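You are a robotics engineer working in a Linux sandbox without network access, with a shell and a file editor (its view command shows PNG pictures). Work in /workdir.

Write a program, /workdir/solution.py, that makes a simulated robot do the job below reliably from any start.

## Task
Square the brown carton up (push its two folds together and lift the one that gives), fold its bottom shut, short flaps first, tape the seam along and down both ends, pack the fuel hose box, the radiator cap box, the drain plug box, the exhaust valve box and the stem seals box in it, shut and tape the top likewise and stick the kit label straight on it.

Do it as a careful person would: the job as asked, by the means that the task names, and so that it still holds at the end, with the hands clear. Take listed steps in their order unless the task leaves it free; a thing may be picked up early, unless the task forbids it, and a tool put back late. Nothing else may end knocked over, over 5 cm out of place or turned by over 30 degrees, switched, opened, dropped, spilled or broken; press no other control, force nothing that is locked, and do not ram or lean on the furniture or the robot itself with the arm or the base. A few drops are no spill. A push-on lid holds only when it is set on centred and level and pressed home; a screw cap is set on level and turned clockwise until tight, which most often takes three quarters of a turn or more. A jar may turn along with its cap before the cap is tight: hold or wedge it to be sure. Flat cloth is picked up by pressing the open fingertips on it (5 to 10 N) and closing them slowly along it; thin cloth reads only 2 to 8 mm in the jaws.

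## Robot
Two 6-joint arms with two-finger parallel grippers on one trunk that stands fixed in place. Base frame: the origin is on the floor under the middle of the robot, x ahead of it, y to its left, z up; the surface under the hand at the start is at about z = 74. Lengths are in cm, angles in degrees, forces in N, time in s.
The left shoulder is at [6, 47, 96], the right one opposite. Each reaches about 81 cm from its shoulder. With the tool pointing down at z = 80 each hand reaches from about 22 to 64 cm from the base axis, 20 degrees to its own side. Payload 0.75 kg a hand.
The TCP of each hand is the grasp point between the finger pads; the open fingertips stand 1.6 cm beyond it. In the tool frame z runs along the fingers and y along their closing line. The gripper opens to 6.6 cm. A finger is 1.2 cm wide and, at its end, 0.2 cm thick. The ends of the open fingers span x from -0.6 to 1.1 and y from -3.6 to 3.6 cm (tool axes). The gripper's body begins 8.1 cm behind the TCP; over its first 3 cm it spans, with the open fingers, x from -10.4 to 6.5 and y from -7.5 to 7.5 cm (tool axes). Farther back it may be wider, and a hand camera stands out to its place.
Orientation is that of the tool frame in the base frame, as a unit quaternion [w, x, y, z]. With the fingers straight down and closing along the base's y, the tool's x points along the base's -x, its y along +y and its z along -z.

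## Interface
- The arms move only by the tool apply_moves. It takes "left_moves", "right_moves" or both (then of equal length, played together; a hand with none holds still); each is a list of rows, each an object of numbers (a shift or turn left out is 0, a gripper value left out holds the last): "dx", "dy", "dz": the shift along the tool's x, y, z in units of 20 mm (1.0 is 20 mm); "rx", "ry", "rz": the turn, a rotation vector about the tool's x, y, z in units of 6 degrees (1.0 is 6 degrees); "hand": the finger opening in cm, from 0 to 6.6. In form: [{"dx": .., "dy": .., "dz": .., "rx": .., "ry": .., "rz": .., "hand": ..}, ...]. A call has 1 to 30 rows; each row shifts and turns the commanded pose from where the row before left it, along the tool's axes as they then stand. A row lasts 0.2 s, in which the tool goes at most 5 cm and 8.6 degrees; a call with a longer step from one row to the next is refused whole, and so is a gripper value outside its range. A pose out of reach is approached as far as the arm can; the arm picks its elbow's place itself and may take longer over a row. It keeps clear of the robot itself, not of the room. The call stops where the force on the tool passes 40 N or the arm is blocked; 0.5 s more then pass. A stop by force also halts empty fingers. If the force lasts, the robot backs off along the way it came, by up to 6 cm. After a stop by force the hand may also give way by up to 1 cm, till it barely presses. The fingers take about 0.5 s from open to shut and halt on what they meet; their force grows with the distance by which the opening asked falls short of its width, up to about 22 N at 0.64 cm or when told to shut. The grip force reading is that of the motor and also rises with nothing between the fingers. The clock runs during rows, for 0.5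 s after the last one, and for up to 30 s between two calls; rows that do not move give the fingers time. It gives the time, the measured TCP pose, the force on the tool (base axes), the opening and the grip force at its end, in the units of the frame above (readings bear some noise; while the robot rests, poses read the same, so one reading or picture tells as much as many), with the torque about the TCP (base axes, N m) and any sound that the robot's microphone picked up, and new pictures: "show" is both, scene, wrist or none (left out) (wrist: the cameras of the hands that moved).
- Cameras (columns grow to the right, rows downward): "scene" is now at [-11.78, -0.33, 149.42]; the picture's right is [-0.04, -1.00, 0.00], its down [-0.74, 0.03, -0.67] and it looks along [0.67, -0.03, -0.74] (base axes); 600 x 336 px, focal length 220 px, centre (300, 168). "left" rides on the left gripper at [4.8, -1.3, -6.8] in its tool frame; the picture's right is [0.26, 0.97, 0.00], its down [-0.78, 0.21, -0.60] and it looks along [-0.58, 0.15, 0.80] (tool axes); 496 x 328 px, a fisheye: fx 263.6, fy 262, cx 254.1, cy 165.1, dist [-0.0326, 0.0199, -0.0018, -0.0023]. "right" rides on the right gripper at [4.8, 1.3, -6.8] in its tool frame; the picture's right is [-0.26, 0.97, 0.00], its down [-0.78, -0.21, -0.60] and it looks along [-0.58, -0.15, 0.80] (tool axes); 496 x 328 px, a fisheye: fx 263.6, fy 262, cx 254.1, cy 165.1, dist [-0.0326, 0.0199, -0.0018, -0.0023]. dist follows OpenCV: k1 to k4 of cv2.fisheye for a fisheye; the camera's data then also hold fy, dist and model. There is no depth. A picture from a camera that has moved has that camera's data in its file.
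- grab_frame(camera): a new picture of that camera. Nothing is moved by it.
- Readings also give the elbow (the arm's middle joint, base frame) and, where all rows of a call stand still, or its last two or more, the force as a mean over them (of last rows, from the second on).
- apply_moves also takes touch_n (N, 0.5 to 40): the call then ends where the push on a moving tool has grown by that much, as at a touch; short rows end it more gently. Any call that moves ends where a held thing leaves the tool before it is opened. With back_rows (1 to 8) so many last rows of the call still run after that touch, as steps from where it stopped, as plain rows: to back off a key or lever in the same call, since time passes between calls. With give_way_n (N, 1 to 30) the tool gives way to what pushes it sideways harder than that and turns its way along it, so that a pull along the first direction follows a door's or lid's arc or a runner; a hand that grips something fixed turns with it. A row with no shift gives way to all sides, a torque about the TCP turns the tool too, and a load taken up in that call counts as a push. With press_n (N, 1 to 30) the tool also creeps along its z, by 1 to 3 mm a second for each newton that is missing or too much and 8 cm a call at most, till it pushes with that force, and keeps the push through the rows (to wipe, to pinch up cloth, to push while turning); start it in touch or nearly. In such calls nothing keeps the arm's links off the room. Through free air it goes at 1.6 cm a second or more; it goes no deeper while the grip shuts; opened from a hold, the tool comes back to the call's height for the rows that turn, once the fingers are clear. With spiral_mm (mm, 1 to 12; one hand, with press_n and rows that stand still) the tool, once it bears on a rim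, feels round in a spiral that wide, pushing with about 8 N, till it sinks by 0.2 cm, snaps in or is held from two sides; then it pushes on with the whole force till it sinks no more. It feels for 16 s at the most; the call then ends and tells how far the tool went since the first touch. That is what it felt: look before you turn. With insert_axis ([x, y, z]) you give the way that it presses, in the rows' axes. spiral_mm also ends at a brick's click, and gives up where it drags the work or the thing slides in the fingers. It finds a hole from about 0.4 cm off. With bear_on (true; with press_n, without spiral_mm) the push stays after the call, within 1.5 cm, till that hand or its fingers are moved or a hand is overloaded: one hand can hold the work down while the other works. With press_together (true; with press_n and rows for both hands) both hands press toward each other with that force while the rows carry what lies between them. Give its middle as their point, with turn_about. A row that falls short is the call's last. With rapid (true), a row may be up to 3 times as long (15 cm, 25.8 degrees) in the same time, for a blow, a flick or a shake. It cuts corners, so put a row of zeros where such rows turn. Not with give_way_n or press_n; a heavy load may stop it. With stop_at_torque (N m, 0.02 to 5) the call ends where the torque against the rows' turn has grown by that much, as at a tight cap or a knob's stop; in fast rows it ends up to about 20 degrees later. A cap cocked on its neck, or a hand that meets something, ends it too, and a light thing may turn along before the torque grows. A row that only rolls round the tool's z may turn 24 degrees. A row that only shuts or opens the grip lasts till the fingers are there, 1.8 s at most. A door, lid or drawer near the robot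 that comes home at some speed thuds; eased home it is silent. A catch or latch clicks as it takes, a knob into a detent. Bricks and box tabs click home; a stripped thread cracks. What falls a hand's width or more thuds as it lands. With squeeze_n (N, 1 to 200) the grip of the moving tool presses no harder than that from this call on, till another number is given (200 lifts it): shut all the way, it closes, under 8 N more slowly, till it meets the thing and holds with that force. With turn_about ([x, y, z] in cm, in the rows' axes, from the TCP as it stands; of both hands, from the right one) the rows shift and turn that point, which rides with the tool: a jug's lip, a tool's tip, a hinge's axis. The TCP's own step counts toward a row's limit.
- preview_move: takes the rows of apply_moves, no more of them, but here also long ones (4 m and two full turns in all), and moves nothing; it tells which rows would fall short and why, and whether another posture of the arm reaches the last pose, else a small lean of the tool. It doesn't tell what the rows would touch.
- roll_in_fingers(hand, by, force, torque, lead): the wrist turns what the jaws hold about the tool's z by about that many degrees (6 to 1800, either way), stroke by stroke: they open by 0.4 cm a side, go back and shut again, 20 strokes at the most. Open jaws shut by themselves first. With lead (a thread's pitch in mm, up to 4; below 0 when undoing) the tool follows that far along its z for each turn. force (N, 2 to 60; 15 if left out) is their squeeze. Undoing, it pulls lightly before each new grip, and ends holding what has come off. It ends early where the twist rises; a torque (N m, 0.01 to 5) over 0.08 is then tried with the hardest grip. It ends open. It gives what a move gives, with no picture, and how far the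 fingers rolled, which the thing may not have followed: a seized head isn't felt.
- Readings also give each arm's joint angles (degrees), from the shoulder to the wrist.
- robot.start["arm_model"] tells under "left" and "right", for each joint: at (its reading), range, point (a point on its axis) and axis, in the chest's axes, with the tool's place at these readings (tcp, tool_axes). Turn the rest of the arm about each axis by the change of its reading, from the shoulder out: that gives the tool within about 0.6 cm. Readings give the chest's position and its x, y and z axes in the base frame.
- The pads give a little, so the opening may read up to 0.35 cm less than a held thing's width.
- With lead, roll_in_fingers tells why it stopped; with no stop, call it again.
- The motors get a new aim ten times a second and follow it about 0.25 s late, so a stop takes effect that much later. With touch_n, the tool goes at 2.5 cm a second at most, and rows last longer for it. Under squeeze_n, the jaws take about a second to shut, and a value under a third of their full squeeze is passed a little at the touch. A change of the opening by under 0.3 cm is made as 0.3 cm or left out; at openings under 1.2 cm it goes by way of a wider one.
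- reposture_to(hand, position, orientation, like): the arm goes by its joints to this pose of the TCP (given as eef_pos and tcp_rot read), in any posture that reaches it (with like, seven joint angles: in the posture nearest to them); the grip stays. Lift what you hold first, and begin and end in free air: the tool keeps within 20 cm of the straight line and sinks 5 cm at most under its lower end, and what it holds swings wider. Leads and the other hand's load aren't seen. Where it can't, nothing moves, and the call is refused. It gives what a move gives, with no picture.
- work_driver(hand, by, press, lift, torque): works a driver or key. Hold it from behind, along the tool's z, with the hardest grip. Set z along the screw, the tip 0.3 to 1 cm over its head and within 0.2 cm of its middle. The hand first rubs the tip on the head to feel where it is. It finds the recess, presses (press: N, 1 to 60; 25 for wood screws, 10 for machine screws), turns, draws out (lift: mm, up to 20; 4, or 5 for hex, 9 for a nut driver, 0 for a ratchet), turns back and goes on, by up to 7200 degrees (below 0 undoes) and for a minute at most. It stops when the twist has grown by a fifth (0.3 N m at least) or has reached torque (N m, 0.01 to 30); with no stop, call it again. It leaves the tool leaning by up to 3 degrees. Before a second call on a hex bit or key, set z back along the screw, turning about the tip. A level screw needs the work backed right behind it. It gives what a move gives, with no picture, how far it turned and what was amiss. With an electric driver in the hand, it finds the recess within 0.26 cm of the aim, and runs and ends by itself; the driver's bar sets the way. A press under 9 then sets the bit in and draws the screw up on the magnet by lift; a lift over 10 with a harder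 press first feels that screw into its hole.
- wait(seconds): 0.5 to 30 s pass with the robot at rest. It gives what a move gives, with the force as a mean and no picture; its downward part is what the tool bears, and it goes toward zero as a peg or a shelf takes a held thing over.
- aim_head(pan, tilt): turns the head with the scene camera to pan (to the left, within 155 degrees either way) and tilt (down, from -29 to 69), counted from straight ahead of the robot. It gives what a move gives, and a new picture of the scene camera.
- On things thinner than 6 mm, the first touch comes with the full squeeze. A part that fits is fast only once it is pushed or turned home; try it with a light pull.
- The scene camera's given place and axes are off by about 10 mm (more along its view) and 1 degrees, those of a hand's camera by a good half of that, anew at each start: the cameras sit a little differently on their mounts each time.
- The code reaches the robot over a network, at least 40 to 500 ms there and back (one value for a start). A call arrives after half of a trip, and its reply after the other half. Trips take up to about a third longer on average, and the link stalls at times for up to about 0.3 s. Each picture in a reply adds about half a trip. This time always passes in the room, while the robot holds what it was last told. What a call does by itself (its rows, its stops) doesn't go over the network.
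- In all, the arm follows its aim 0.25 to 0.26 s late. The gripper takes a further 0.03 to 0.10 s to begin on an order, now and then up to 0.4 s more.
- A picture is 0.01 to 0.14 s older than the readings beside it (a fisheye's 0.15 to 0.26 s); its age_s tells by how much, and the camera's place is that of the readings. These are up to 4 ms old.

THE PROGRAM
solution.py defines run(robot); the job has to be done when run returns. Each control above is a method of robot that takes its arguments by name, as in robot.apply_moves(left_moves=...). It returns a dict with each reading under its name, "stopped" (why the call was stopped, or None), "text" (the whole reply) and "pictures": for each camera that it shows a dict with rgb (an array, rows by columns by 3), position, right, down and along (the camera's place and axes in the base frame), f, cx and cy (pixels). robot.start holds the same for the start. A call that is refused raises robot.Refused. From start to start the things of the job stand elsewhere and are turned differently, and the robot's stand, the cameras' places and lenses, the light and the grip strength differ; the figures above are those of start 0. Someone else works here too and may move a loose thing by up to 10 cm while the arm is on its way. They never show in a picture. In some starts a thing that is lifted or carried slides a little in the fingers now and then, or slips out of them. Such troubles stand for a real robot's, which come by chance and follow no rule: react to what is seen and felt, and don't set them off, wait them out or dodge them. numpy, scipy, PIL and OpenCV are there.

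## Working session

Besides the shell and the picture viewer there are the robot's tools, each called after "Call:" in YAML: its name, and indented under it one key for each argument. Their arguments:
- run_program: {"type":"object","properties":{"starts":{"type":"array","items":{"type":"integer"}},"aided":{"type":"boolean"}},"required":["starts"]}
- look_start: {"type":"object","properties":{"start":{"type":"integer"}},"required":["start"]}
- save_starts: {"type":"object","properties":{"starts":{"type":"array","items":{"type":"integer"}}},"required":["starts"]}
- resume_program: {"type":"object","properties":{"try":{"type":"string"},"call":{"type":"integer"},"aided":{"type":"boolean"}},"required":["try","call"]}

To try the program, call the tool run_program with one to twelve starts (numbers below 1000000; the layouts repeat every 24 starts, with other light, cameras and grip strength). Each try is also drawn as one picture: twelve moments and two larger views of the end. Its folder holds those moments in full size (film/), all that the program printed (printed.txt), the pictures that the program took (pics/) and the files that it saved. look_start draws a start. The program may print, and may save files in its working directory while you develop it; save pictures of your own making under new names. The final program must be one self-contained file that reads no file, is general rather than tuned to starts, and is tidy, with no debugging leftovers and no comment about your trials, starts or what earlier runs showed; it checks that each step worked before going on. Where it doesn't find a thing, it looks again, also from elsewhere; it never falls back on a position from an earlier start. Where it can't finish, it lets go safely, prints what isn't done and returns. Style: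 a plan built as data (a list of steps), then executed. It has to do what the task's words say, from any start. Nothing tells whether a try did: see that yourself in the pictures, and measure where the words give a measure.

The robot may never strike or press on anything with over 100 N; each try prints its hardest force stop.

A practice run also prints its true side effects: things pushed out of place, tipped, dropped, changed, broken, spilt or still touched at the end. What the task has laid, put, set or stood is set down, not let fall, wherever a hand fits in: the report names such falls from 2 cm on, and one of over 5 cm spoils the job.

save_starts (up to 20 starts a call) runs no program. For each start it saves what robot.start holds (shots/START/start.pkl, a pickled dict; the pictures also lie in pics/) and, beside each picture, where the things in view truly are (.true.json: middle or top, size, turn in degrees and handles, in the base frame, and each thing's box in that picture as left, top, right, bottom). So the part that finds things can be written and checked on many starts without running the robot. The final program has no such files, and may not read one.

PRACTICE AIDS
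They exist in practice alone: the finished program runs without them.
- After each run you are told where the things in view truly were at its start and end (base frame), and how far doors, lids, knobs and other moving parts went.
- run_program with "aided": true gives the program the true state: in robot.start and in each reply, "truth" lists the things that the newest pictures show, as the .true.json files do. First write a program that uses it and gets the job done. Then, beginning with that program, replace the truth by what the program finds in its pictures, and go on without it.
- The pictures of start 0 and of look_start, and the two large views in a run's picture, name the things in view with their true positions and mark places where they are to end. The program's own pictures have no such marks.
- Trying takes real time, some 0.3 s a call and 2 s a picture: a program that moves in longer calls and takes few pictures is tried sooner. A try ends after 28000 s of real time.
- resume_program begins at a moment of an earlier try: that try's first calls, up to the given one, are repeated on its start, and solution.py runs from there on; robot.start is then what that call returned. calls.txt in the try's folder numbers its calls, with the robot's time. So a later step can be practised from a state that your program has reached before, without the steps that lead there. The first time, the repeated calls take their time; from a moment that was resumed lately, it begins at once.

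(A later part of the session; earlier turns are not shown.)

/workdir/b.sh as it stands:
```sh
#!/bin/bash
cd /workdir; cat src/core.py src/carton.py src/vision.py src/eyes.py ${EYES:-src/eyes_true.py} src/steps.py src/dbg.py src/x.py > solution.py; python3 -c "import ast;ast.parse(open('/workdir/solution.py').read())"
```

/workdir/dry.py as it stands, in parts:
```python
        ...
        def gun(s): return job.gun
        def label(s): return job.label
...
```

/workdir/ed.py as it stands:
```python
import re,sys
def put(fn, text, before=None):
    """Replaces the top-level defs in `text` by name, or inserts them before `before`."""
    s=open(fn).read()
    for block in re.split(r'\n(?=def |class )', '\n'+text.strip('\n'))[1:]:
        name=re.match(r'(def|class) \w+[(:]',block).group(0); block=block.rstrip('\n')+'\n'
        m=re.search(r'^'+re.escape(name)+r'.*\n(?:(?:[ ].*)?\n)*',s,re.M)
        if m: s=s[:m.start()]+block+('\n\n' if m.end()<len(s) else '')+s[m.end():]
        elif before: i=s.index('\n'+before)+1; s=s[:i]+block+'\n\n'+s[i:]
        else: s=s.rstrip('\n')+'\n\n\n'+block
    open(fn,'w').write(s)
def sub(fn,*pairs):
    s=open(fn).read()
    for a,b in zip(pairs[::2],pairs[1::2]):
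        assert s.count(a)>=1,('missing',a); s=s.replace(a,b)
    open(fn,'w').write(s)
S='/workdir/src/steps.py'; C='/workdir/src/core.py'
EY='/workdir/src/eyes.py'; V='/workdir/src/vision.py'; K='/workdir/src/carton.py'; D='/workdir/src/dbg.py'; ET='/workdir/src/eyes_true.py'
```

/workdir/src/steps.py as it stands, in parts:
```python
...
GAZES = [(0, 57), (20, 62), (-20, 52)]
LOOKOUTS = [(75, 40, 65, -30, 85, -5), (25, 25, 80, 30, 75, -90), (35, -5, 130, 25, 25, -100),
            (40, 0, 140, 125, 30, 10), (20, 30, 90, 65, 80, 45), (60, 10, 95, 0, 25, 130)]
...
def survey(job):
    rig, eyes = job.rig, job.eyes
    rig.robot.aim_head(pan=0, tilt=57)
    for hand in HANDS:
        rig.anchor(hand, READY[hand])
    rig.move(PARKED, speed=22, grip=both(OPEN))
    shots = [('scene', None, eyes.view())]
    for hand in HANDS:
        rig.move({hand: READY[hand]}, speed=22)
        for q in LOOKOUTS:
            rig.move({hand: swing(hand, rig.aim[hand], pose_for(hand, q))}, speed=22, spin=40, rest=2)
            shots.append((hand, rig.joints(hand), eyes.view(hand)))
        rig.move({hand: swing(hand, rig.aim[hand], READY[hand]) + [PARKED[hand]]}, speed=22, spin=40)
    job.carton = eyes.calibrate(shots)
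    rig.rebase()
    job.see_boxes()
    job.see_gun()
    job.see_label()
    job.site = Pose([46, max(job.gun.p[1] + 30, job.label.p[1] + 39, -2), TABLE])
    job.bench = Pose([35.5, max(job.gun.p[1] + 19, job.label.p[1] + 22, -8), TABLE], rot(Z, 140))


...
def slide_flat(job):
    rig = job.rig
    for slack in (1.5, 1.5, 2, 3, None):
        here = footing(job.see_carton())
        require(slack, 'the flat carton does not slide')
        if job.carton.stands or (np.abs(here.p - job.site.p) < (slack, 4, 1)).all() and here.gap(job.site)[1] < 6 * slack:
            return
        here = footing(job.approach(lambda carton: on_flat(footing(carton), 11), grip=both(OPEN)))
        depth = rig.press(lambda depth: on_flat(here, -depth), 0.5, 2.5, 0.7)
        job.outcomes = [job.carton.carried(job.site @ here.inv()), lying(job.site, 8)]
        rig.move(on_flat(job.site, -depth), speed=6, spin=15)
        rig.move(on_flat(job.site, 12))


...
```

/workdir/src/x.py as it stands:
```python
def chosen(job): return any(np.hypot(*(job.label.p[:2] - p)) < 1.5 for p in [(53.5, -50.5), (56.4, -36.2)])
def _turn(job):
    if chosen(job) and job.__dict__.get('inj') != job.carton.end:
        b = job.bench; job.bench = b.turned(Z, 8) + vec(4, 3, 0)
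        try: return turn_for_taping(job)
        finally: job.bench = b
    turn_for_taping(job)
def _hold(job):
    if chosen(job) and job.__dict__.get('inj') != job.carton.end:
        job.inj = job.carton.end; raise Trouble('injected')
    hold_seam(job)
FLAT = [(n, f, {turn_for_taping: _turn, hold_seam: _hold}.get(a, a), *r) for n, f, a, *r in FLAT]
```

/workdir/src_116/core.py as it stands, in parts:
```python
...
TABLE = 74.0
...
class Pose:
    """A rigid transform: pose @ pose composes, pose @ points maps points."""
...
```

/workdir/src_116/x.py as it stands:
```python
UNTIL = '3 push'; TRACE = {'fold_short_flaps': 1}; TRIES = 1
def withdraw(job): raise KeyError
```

```bash
cd /workdir && cat src/vision.py src/eyes.py
```

```text
# ---------------------------------------------------------------- fitting blocks to pictures

def ramp(value, low, high):
    return np.clip((value - low) / (high - low), 0, 1)


def tint(hue, width, strength, rgb):
    """How well, from 0 to 1, colours match a hue (red 0, green 120, blue 240) of at least this strength."""
    r, g, b = np.moveaxis(rgb, -1, 0)
    chroma = (r - (g + b) / 2 + 0.866j * (g - b)) / (rgb.max(-1) + 0.1)
    off = np.abs(wrap(np.angle(chroma, deg=True) - hue))
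    return ramp(np.abs(chroma), strength / 2, strength) * ramp(off, width + 6, width)


def whiteness(level, rgb):
    return 5 * np.log(np.maximum(rgb.min(-1) / level, 1))


def darkness(rgb):
    return ramp(rgb.max(-1), 0.62, 0.45) * ramp(rgb.min(-1) + 0.05, 0.65 * rgb.max(-1), 0.8 * rgb.max(-1) + 0.01)


# `edged` stuff has dark parts beside it; for other stuff a dark neighbour is the robot, in front of it.
Stuff = namedtuple('Stuff', 'like edged', defaults=[False])


class View:
    """A picture, its colours scaled so that the grey table reads 1, and its camera (axes: right, down, along)."""

    def __init__(self, picture, pose, grey=1):
        self.pose, self.dist = pose, picture.get('dist')
        self.focal = vec(picture['f'], picture.get('fy', picture['f']))
        self.centre = vec(picture['cx'], picture['cy']) - 0.5
        self.rgb = (picture['rgb'] / grey).astype(np.float32)

    def pixels(self, points):
        """Where points, given in the camera's axes, show."""
        off = np.hypot(points[..., 0], points[..., 1]) + 1e-9
        angle = np.minimum(np.arctan2(off, points[..., 2]), 1.4)
        radius = np.tan(angle) if self.dist is None else angle * np.polyval([*self.dist[::-1], 1], angle**2)
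        return self.centre + self.focal * points[..., :2] * (radius / off)[..., None]

    def colours(self, pixels, image=None):
        image = self.rgb if image is None else image.astype(np.float32)
        rows = pixels.reshape(-1, *pixels.shape[-2:]).astype(np.float32)
        return cv2.remap(image, rows, None, cv2.INTER_LINEAR).reshape(pixels.shape[:-1] + image.shape[2:])

    def at(self, points, image=None):
        return self.colours(self.pixels(self.pose.inv() @ points), image)


def block(size, pose=Pose()):
    """A list of one block: its middle and its three half edges."""
    return np.vstack([pose.p, (pose.R * size).T / 2])[None]


def drum(radius, height, pose):
    """A cylinder, made of blocks."""
    return np.vstack([block((2 * radius, radius * 0.39, height), pose @ Pose(R=rot(Z, turn))) for turn in np.arange(0, 180, 22.5)])


def placed(pose, blocks):
    return blocks @ pose.R.T + np.outer((1, 0, 0, 0), pose.p)


def depths(blocks, rays):
    """Per block and ray from the origin: how many ray lengths away they meet."""
    inverse = np.linalg.inv(blocks[:, 1:])
    slope = rays @ inverse + 1e-12
    middle, half = blocks[:, :1] @ inverse / slope, 1 / np.abs(slope)
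    enter, leave = (middle - half).max(-1), (middle + half).min(-1)
    return np.where((0 < enter) & (enter < leave), enter, np.inf)


class Outline:
    """Points along the edges of blocks that stand out in a view; `inner` ones have another block behind them."""

    def __init__(self, view, blocks):
        blocks = placed(view.pose.inv(), blocks)
        pixel = np.linalg.norm(blocks[:, 0], axis=1).mean() / view.focal[0]
        eyes = -(blocks[:, :1] @ np.linalg.inv(blocks[:, 1:]))[:, 0]
        rows = []
        for n, axis, a, b in product(range(len(blocks)), range(3), (-1, 1), (-1, 1)):
            if (a * eyes[n, axis - 2] > 1) != (b * eyes[n, axis - 1] > 1):
                count = min(30, int(np.linalg.norm(blocks[n, axis + 1]) / pixel / 1.2))
                rows += [(n, axis + 1, 1, *([(2 * i + 1) / count - 1, a, b] * 2)[3 - axis:6 - axis]) for i in range(count)]
        (self.owner, axis), self.mix = np.array(rows)[:, :2].T.astype(int), np.array(rows)[:, 2:]
        points = self.points(blocks)
        reach = np.linalg.norm(points, axis=1)
        out = unit(np.cross(blocks[self.owner, axis], points))
        out *= (-np.sign(np.sum(out * blocks[self.owner, 0], axis=1)) * reach / view.focal[0])[:, None]
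        behind, faces = (depths(blocks, points + 2.5 * out) - 1) * reach, unit(blocks[:, 3])
        flush = (np.abs(np.sum(faces[self.owner] * faces[behind.argmin(0)], axis=1)) > 0.9) & (behind.min(0) < 3)
        pixels = view.pixels(points)
        thin = np.isinf(depths(blocks, points - 2 * out).min(0))
        shown = (((depths(blocks, points).min(0) - 1) * reach > -0.6) & (behind.min(0) > -3) & ~flush & ~thin
                 & (np.abs(pixels - view.centre) < view.centre).all(1))
        self.view, self.inner = view, np.isfinite(behind.min(0))[shown]
        self.owner, self.mix, self.out, self.pixels = self.owner[shown], self.mix[shown], out[shown], pixels[shown]
        self.normal = unit(view.pixels(points[shown] + self.out) - self.pixels)

    def points(self, blocks):
        return np.einsum('nk,nkj->nj', self.mix, blocks[self.owner])

    def shifts(self, blocks, camera):
        """By how many pixels the points move outward when the blocks and the camera's pose become these."""
        return np.sum((self.view.pixels(camera.inv() @ self.points(blocks)) - self.pixels) * self.normal, axis=1)

    def edges(self, stuff, radius):
        """Per point: how far out the picture has an edge of this stuff, and how clear it is."""
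        steps = np.arange(-2 * radius - 3, 2 * radius + 3.1, 0.5)
        rgb = cv2.blur(self.view.colours(self.pixels[:, None] + steps[:, None] * self.normal[:, None]), (3, 1))
        like, hidden = stuff.like(rgb), darkness(rgb) * (not stuff.edged)
        slope = np.linalg.norm(rgb[:, 2:] - rgb[:, :-2], axis=-1)
        before, peak, after = slope[:, 2:-4], slope[:, 3:-3], slope[:, 4:-2]
        contrast = ramp(peak / (np.linalg.norm(rgb[:, 4:-4], axis=-1) + 0.2), 0.02, 0.12)
        clear = np.where(self.inner[:, None], 0.6 * like[:, :-8] * like[:, 8:], np.clip(like[:, :-8] - like[:, 8:], 0, 1))
        clear *= contrast * (1 - hidden[:, 8:]) * (peak > before) * (peak >= after)
        offset = steps[4:-4] + np.clip((after - before) / (8 * peak - 4 * (before + after) + 1e-9), -0.25, 0.25)
        pick = np.arange(len(clear)), (clear * np.exp(-(offset / radius)**2 / 2)).argmax(1)
        return offset[pick], clear[pick]

    def support(self, stuff):
        """The length, in pixels, that lies on an edge, less that which plainly doesn't."""
        offset, clear = self.edges(stuff, 1.5)
        inside, beside = self.view.colours(self.pixels + np.multiply.outer((-2, 2), self.normal))
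        plain = (1 - darkness(inside)) * (1 - darkness(beside))
        wrong = 1 - stuff.like(inside) + np.abs(stuff.like(beside) - self.inner)
        crowd = np.exp(-np.sum((self.pixels[:, None] - self.pixels)**2, axis=-1) / 12).sum(1)
        return np.sum((clear * np.exp(-offset**2 / 4) - plain * (0.25 + 0.5 * wrong)) * 6 / crowd)


def fit(views, shape, spread, stuff, radii=(4, 3, 2, 1.5, 1, 1), cameras=None):
    """The values, within about `spread` of zero, that lay the blocks shape(values) on the pictures' edges.

    Also returns the share of the outline that then lies on an edge. With cameras(values) the views move too.
    """
    spread = np.asarray(spread, float)
    values, poses = np.zeros(len(spread)), [view.pose for view in views]
    cameras = cameras or (lambda values: poses)
    for radius in radii:
        for view, pose in zip(views, cameras(values)):
            view.pose = pose
        outlines = {n: outline for n, view in enumerate(views) for outline in [Outline(view, shape(values))] if len(outline.pixels)}
        if not outlines:
            return values, 0
        offset, clear = np.hstack([outline.edges(stuff, radius) for outline in outlines.values()])
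        trials = [(shape(values + step), cameras(values + step)) for step in np.diag(spread / 100)]
        slopes = 100 * np.array([np.hstack([outline.shifts(blocks, moved[n]) for n, outline in outlines.items()])
                                 for blocks, moved in trials])
        step = np.zeros(len(spread))
        for tolerance in radius * vec(3, 2, 1.3, 1, 1):
            weighted = slopes * clear / (1 + ((offset - step @ slopes) / tolerance)**2)**2 / (6 * radius**2)
            step = np.linalg.solve(weighted @ slopes.T + np.eye(len(spread)), weighted @ offset - values / spread)
        values += step * spread
    return values, np.mean(clear * np.exp(-((offset - step @ slopes) / radius)**2 / 2))


def nudge(values):
    return Pose(values[:3], turn_matrix(values[3:6]))


def best(options):
    """Of (thing, score) pairs, the one with the highest score."""
    return max(options, key=lambda option: option[1])


def locate(view, blocks, stuff, spots, turns):
    """Of these spots and turns about the vertical, the pose in which the blocks best cover the stuff, and how well."""
    like = np.minimum(stuff.like(view.rgb), 1)
    options = [(Pose(), -1)]
    for turn in turns if len(spots) else ():
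        turned = placed(Pose(R=rot(Z, turn)), blocks)
        outline = Outline(view, placed(Pose(spots.mean(0)), turned))
        points, out = outline.points(turned)[~outline.inner], outline.out[~outline.inner] @ view.pose.R.T
        scores = sum(view.at(spots[:, None] + points - gap * out, like) - view.at(spots[:, None] + points + gap * out, like)
                     for gap in (1, 3)).mean(1) / 2
        options.append((Pose(spots[scores.argmax()], rot(Z, turn)), scores.max()))
    return best(options)


def grid(xs, ys, z, step):
    return np.array([(x, y, z) for x in np.arange(*xs, step) for y in np.arange(*ys, step)])


def slid(values):
    return Pose([*values[:2], 0], rot(Z, values[2]))


def find(views, blocks, stuff, guess, spread, radii=(2, 1.5, 1, 1)):
    """The pose of a rigid thing near a guess, and the share of its outline that shows."""
    values, match = fit(views, lambda values: placed(guess @ nudge(values), blocks), spread, stuff, radii)
    return guess @ nudge(values), match


# ---------------------------------------------------------------- seeing the things

CARDBOARD, RED_OR_TAPE = Stuff(partial(tint, 34, 9, 0.26)), Stuff(partial(tint, 16, 22, 0.5), True)
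GUN_RED, PAPER = Stuff(partial(tint, 0, 9, 0.3), True), Stuff(partial(whiteness, 0.9), True)
BOX_STUFF = {'fuel hose box': Stuff(partial(tint, 140, 25, 0.2)), 'radiator cap box': Stuff(partial(tint, 213, 15, 0.3)),
             'drain plug box': Stuff(partial(tint, 47, 5, 0.4)), 'stem seals box': Stuff(partial(tint, 3, 8, 0.3)),
             'exhaust valve box': Stuff(partial(whiteness, 1.1))}
LEVEL, CLOSE = (1.5, 1.5, 0.15, 0.3, 0.3, 8), (24, 12, 6, 3, 2, 2)
HANDLE, HUB = block((2.05, 13.35, 2.55), Pose([3.3, 23.35, 0])), Pose([5.8, 10.5, 0])
GUN = np.vstack([HANDLE, drum(3.75, 0.2, HUB + 2.45 * Z)])
LOADED_GUN = np.vstack([HANDLE, drum(5.3, 4.9, HUB), block((11.6, 0.05, 4.8), Pose([3.8, 2.65, 0], rot(Z, 31)))])
LABEL = block((7.6, 11.4, 0.05))


def box_shape(name):
    """What stands out from the table: of the white box only its top."""
    length, width, height = BOXES[name]
    return block((length, width, 0.1), Pose(height / 2 * Z)) if name == 'exhaust valve box' else block(BOXES[name])


class Eyes:
    """The three cameras, and what they show of the things."""

    def __init__(self, rig):
        self.rig = rig
        self.mount = dict.fromkeys(CAMERAS, Pose())
        self.grey = dict.fromkeys(CAMERAS, 1)
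        self.head = self.table = None

    def view(self, camera='scene'):
        picture = self.rig.robot.grab_frame(camera=camera)['pictures'][camera]
        pose = Pose(picture['position'], frame(picture['along'], x=picture['right'])) @ self.mount[camera]
        if camera == 'scene':
            self.head = pose.p
        return View(picture, self.rig.correction(camera) @ pose if camera in HANDS else pose, self.grey[camera])

    def calibrate(self, shots):
        """Finds the joints' zeros and the cameras' mounts from shots (camera, joints, view) of the flat carton."""
        for camera in CAMERAS:
            views = [view for name, _, view in shots if name == camera]
            rgb = np.vstack([view.at(grid((30, 60), (-35, 50), TABLE, 2)) for view in views])
            plain = rgb[np.ptp(rgb, axis=1) < 0.17 * rgb.max(1)]
            self.grey[camera] = np.median(plain[plain[:, 1] > 0.6 * np.percentile(plain[:, 1], 85)], axis=0)
            for view in views:
                view.rgb /= self.grey[camera]
        flat = lying(Pose(), 2).blocks()
        ground, _ = locate(shots[0][2], flat, CARDBOARD, grid((20, 60), (-25, 20), TABLE, 1.5), range(-40, 41, 5))

        def parts(values):
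            return (ground @ slid(values), dict(zip(HANDS, values[3:15].reshape(2, 6))),
                    dict(zip(CAMERAS, map(nudge, values[15:].reshape(3, 6)))))

        def cameras(values, read=[view.pose for _, _, view in shots]):
            _, zero, mount = parts(values)
            return [(pose if q is None else pose_for(name, q + zero[name]) @ pose_for(name, q).inv() @ pose) @ mount[name]
                    for (name, q, _), pose in zip(shots, read)]
        spread = [2, 2, 3] + 2 * [0.8, 0.5, 0.5, 2.5, 2.5, 3] + [1, 1, 1.5, 1, 1, 1] + 2 * [0.5, 0.5, 1, 0.4, 0.4, 0.4]
        values, match = fit([view for _, _, view in shots], lambda values: placed(parts(values)[0], flat), spread, CARDBOARD,
                            (25, 16, 10, 6, 4, 3, 2, 1.5, 1, 1), cameras)
        ground, self.rig.zero, self.mount = parts(values)
        self.match, self.values = match, values
        spots = grid((10, 80), (-50, 90), TABLE, 1)
        rgb = shots[0][2].at(spots).reshape(70, 140, 3)
        grey = ndimage.binary_opening((np.ptp(rgb, axis=-1) < 0.08 * rgb.max(-1)) & (rgb.min(-1) > 0.7), iterations=2)
        self.table = ConvexHull(spots[grey.ravel(), :2]).equations
        return lying(ground, 2)

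    def carton(self, guesses):
        """The carton as it is, from guesses at it, the likeliest first."""
        view = self.view()

        def merit(carton):
            surprises = [[5 * (rank > 0) + max(0, abs(angle - guess.flaps[flap]) - 12) for flap, angle in carton.flaps.items()]
                         for rank, guess in enumerate(guesses)]
            return Outline(view, carton.blocks()).support(CARDBOARD) - np.min(surprises, axis=0).clip(0, 18).sum()

        def refined(carton):
            spread = [2, 2, 5, 0.1 if carton.square < 10 else 4 if carton.square > 80 else 10] + 4 * [8 if carton.stands else 1]
            return carton.varied(fit([view], lambda values: carton.varied(values).blocks(), spread, CARDBOARD)[0])
        options = []
        for reach, turn in (12, 30), (36, 90):
            for rank, guess in enumerate(guesses):
                guess = guess.varied(np.zeros(8))
                here = Pose(guess.pose.p)
                spots = here @ grid((-reach, reach), (-reach, reach), 0, 1.2)
                there, _ = locate(view, placed(here.inv(), guess.blocks()), CARDBOARD, spots, range(-turn, turn + 1, 10))
                options += [(carton, merit(carton) - 3 * (rank > 0)) for carton in map(refined, (guess, guess.carried(there @ here.inv())))]
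            carton, score = best(options)
            if score > 0:
                break
        for wall in WALLS * carton.stands:
            other = max((carton.folded({wall: angle}) for angle in range(-48, 121, 8)), key=merit)
            if merit(other) > merit(carton) + 3:
                carton = refined(other)
        self.match = merit(carton)
        return carton if self.match > -40 else None

    def slid_carton(self, carton):
        """The carton, which may have slid a little under the hands."""
        def varied(values):
            return carton.varied(np.pad(values, (0, 5)))
        return varied(fit([self.view()], lambda values: varied(values).blocks(), (2, 2, 5), CARDBOARD, (6, 4, 3, 2, 1.5, 1, 1))[0])

    def boxes(self, names):
        """The poses of these boxes on the table, if the head sees them all."""
        view, found = self.view(), {}
        table = np.where(np.abs(view.rgb - 1).max(-1, keepdims=True) < 0.3, view.rgb, 1)
        view.rgb /= cv2.medianBlur((table * 128).astype(np.uint8), 41) / 128
        spots = grid((18, 76), (-30, 80), TABLE, 0.7)
        spots = spots[self.on_table(spots) > 0]
        for name in filter(names.__contains__, BOX_STUFF):
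            size, colour = BOXES[name], BOX_STUFF[name].like
            stuff = Stuff(lambda rgb: 0.4 * np.minimum(colour(rgb), 1) + 0.6 * ramp(np.abs(rgb - 1).max(-1), 0.1, 0.25), True)
            near = spots + size[2] / 2 * Z
            near = near[view.at(near, cv2.blur(np.minimum(colour(view.rgb), 1), (15, 15))) > 0.06]
            guess, cover = locate(view, block(size), stuff, near, range(0, 180, 10))
            pose, match = find([view], block(size), stuff, guess, LEVEL)
            self.match = cover, match
            if match < 0.15:
                return None
            found[name] = pose
            spots = spots[(np.abs(pose.inv() @ spots) > np.divide(size, 2) + 1).any(1)]
        return found

    def box(self, name, guess, shaded=False):
        views = [self.view('left')]
        views[0].rgb /= 0.65 if shaded else 1
        pose, self.match = best(find(views, box_shape(name), BOX_STUFF[name], guess.turned(Z, turn), LEVEL, CLOSE) for turn in (0, 30, -30, 90))
        return pose if self.match > (0.1 if shaded else 0.3) else None

    def gun(self):
        view = self.view()
        spots = grid((15, 72), (-80, 10), TABLE + 2.9, 1)
        spots = spots[view.at(spots, cv2.blur(GUN_RED.like(view.rgb), (5, 5))) > 0.2]
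        middle = Pose(-HANDLE[0, 0])
        guess, _ = locate(view, placed(middle, GUN), GUN_RED, spots, range(0, 360, 5))
        pose, self.match = find([view], GUN, GUN_RED, guess @ middle, LEVEL)
        return pose if self.match > 0.3 else None

    def near_gun(self, guess):
        pose, self.match = find([self.view('right')], GUN, GUN_RED, guess, LEVEL, CLOSE)
        return pose if self.match > 0.3 else None

    def held_gun(self, hold):
        """The right hand's pose in the axes of the gun that it holds, from a guess at it."""
        hand = self.rig.pose('right')
        views = [self.view('right'), self.view()]
        jaws, self.match = best(find(views, placed(hold.inv(), GUN), GUN_RED, hand @ Pose(R=rot(Y, droop)), (1, 0.3, 1, 2, 8, 2), CLOSE)
                                for droop in (0, 15, -15))
        hub, self.match = find(views[1:], placed(HUB.inv(), LOADED_GUN), RED_OR_TAPE, jaws @ hold.inv() @ HUB, (0.8, 0.8, 4, 14, 4, 4), (4, 3, 3, 2, 2, 1.5, 1))
        return HUB @ hub.inv() @ hand

    def label(self):
        view = self.view()
        guess, _ = locate(view, LABEL, PAPER, grid((32, 76), (-62, -12), TABLE + 7.5, 0.7), range(-150, -29, 6))
        pose, self.match = find([view], LABEL, PAPER, guess, LEVEL)
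        return pose if self.match > 0.4 else None

    def near_label(self, guess):
        pose, self.match = find([self.view('right')], LABEL, PAPER, guess, LEVEL, CLOSE)
        return pose if self.match > 0.2 else None

    def laid_label(self, guess):
        view, turn = self.view(), Pose(R=guess.R)
        there, _ = locate(view, placed(turn, LABEL), PAPER, guess.p + grid((-7, 7), (-7, 7), 0, 0.5), range(-30, 31, 5))
        pose, self.match = find([view], LABEL, PAPER, there @ turn, LEVEL)
        return pose if self.match > 0.25 else None

    def taped(self, camera, top, start, end):
        """The share of a stretch of the seam that is under tape; beyond the deck's ends the stretch runs down the walls."""
        run = np.arange(start, end, 0.25)
        x = np.clip(run, -LENGTH / 2 - CARD, LENGTH / 2 + CARD)
        points = np.column_stack([x, 0 * x, -np.abs(run - x)])[:, None] + np.outer(np.arange(-6, 6.1, 0.5), Y)
        rgb = cv2.blur(self.view(camera).at(top @ points), (1, 3))
        richness = 1 - rgb[..., 2] / (rgb[..., 0] + 0.01)
        bare = np.median(richness[:, [0, 1, 2, -3, -2, -1]], axis=0).max()
        return (richness[:, [11, 13]] > bare + 0.07).all(1).mean()

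    def on_table(self, points):
        """How far inside the table's edge the points lie."""
        return -(points[:, :2] @ self.table[:, :2].T + self.table[:, 2]).max(1)
```

```bash
cd /workdir && python3 - <<'E'
from ed import *
sub(S,"    job.site = Pose([46, max(job.gun.p[1] + 30, job.label.p[1] + 39, -2), TABLE])",
"    off_feeder = [y + (37.5 if abs(x - 46) < 4 else 32) for x, y, _ in job.label @ FEEDER_RIM]\n    job.site = Pose([46, max(job.gun.p[1] + 30, *off_feeder, -2), TABLE])",
"LOOKOUTS = [","FEEDER_RIM = [(x, y, 0) for x in (-6, 6) for y in (-3.4, 2.6, 8.6)]\nLOOKOUTS = [",
"(np.abs(here.p - job.site.p) < (slack, 4, 1)).all()","(np.abs(here.p - job.site.p - Y) < (slack, slack + 1, 1)).all()")
E
echo > src/x.py; ./b.sh && ./dry.py 118_start15
```

```text
dry ok 18_start15 1055
```

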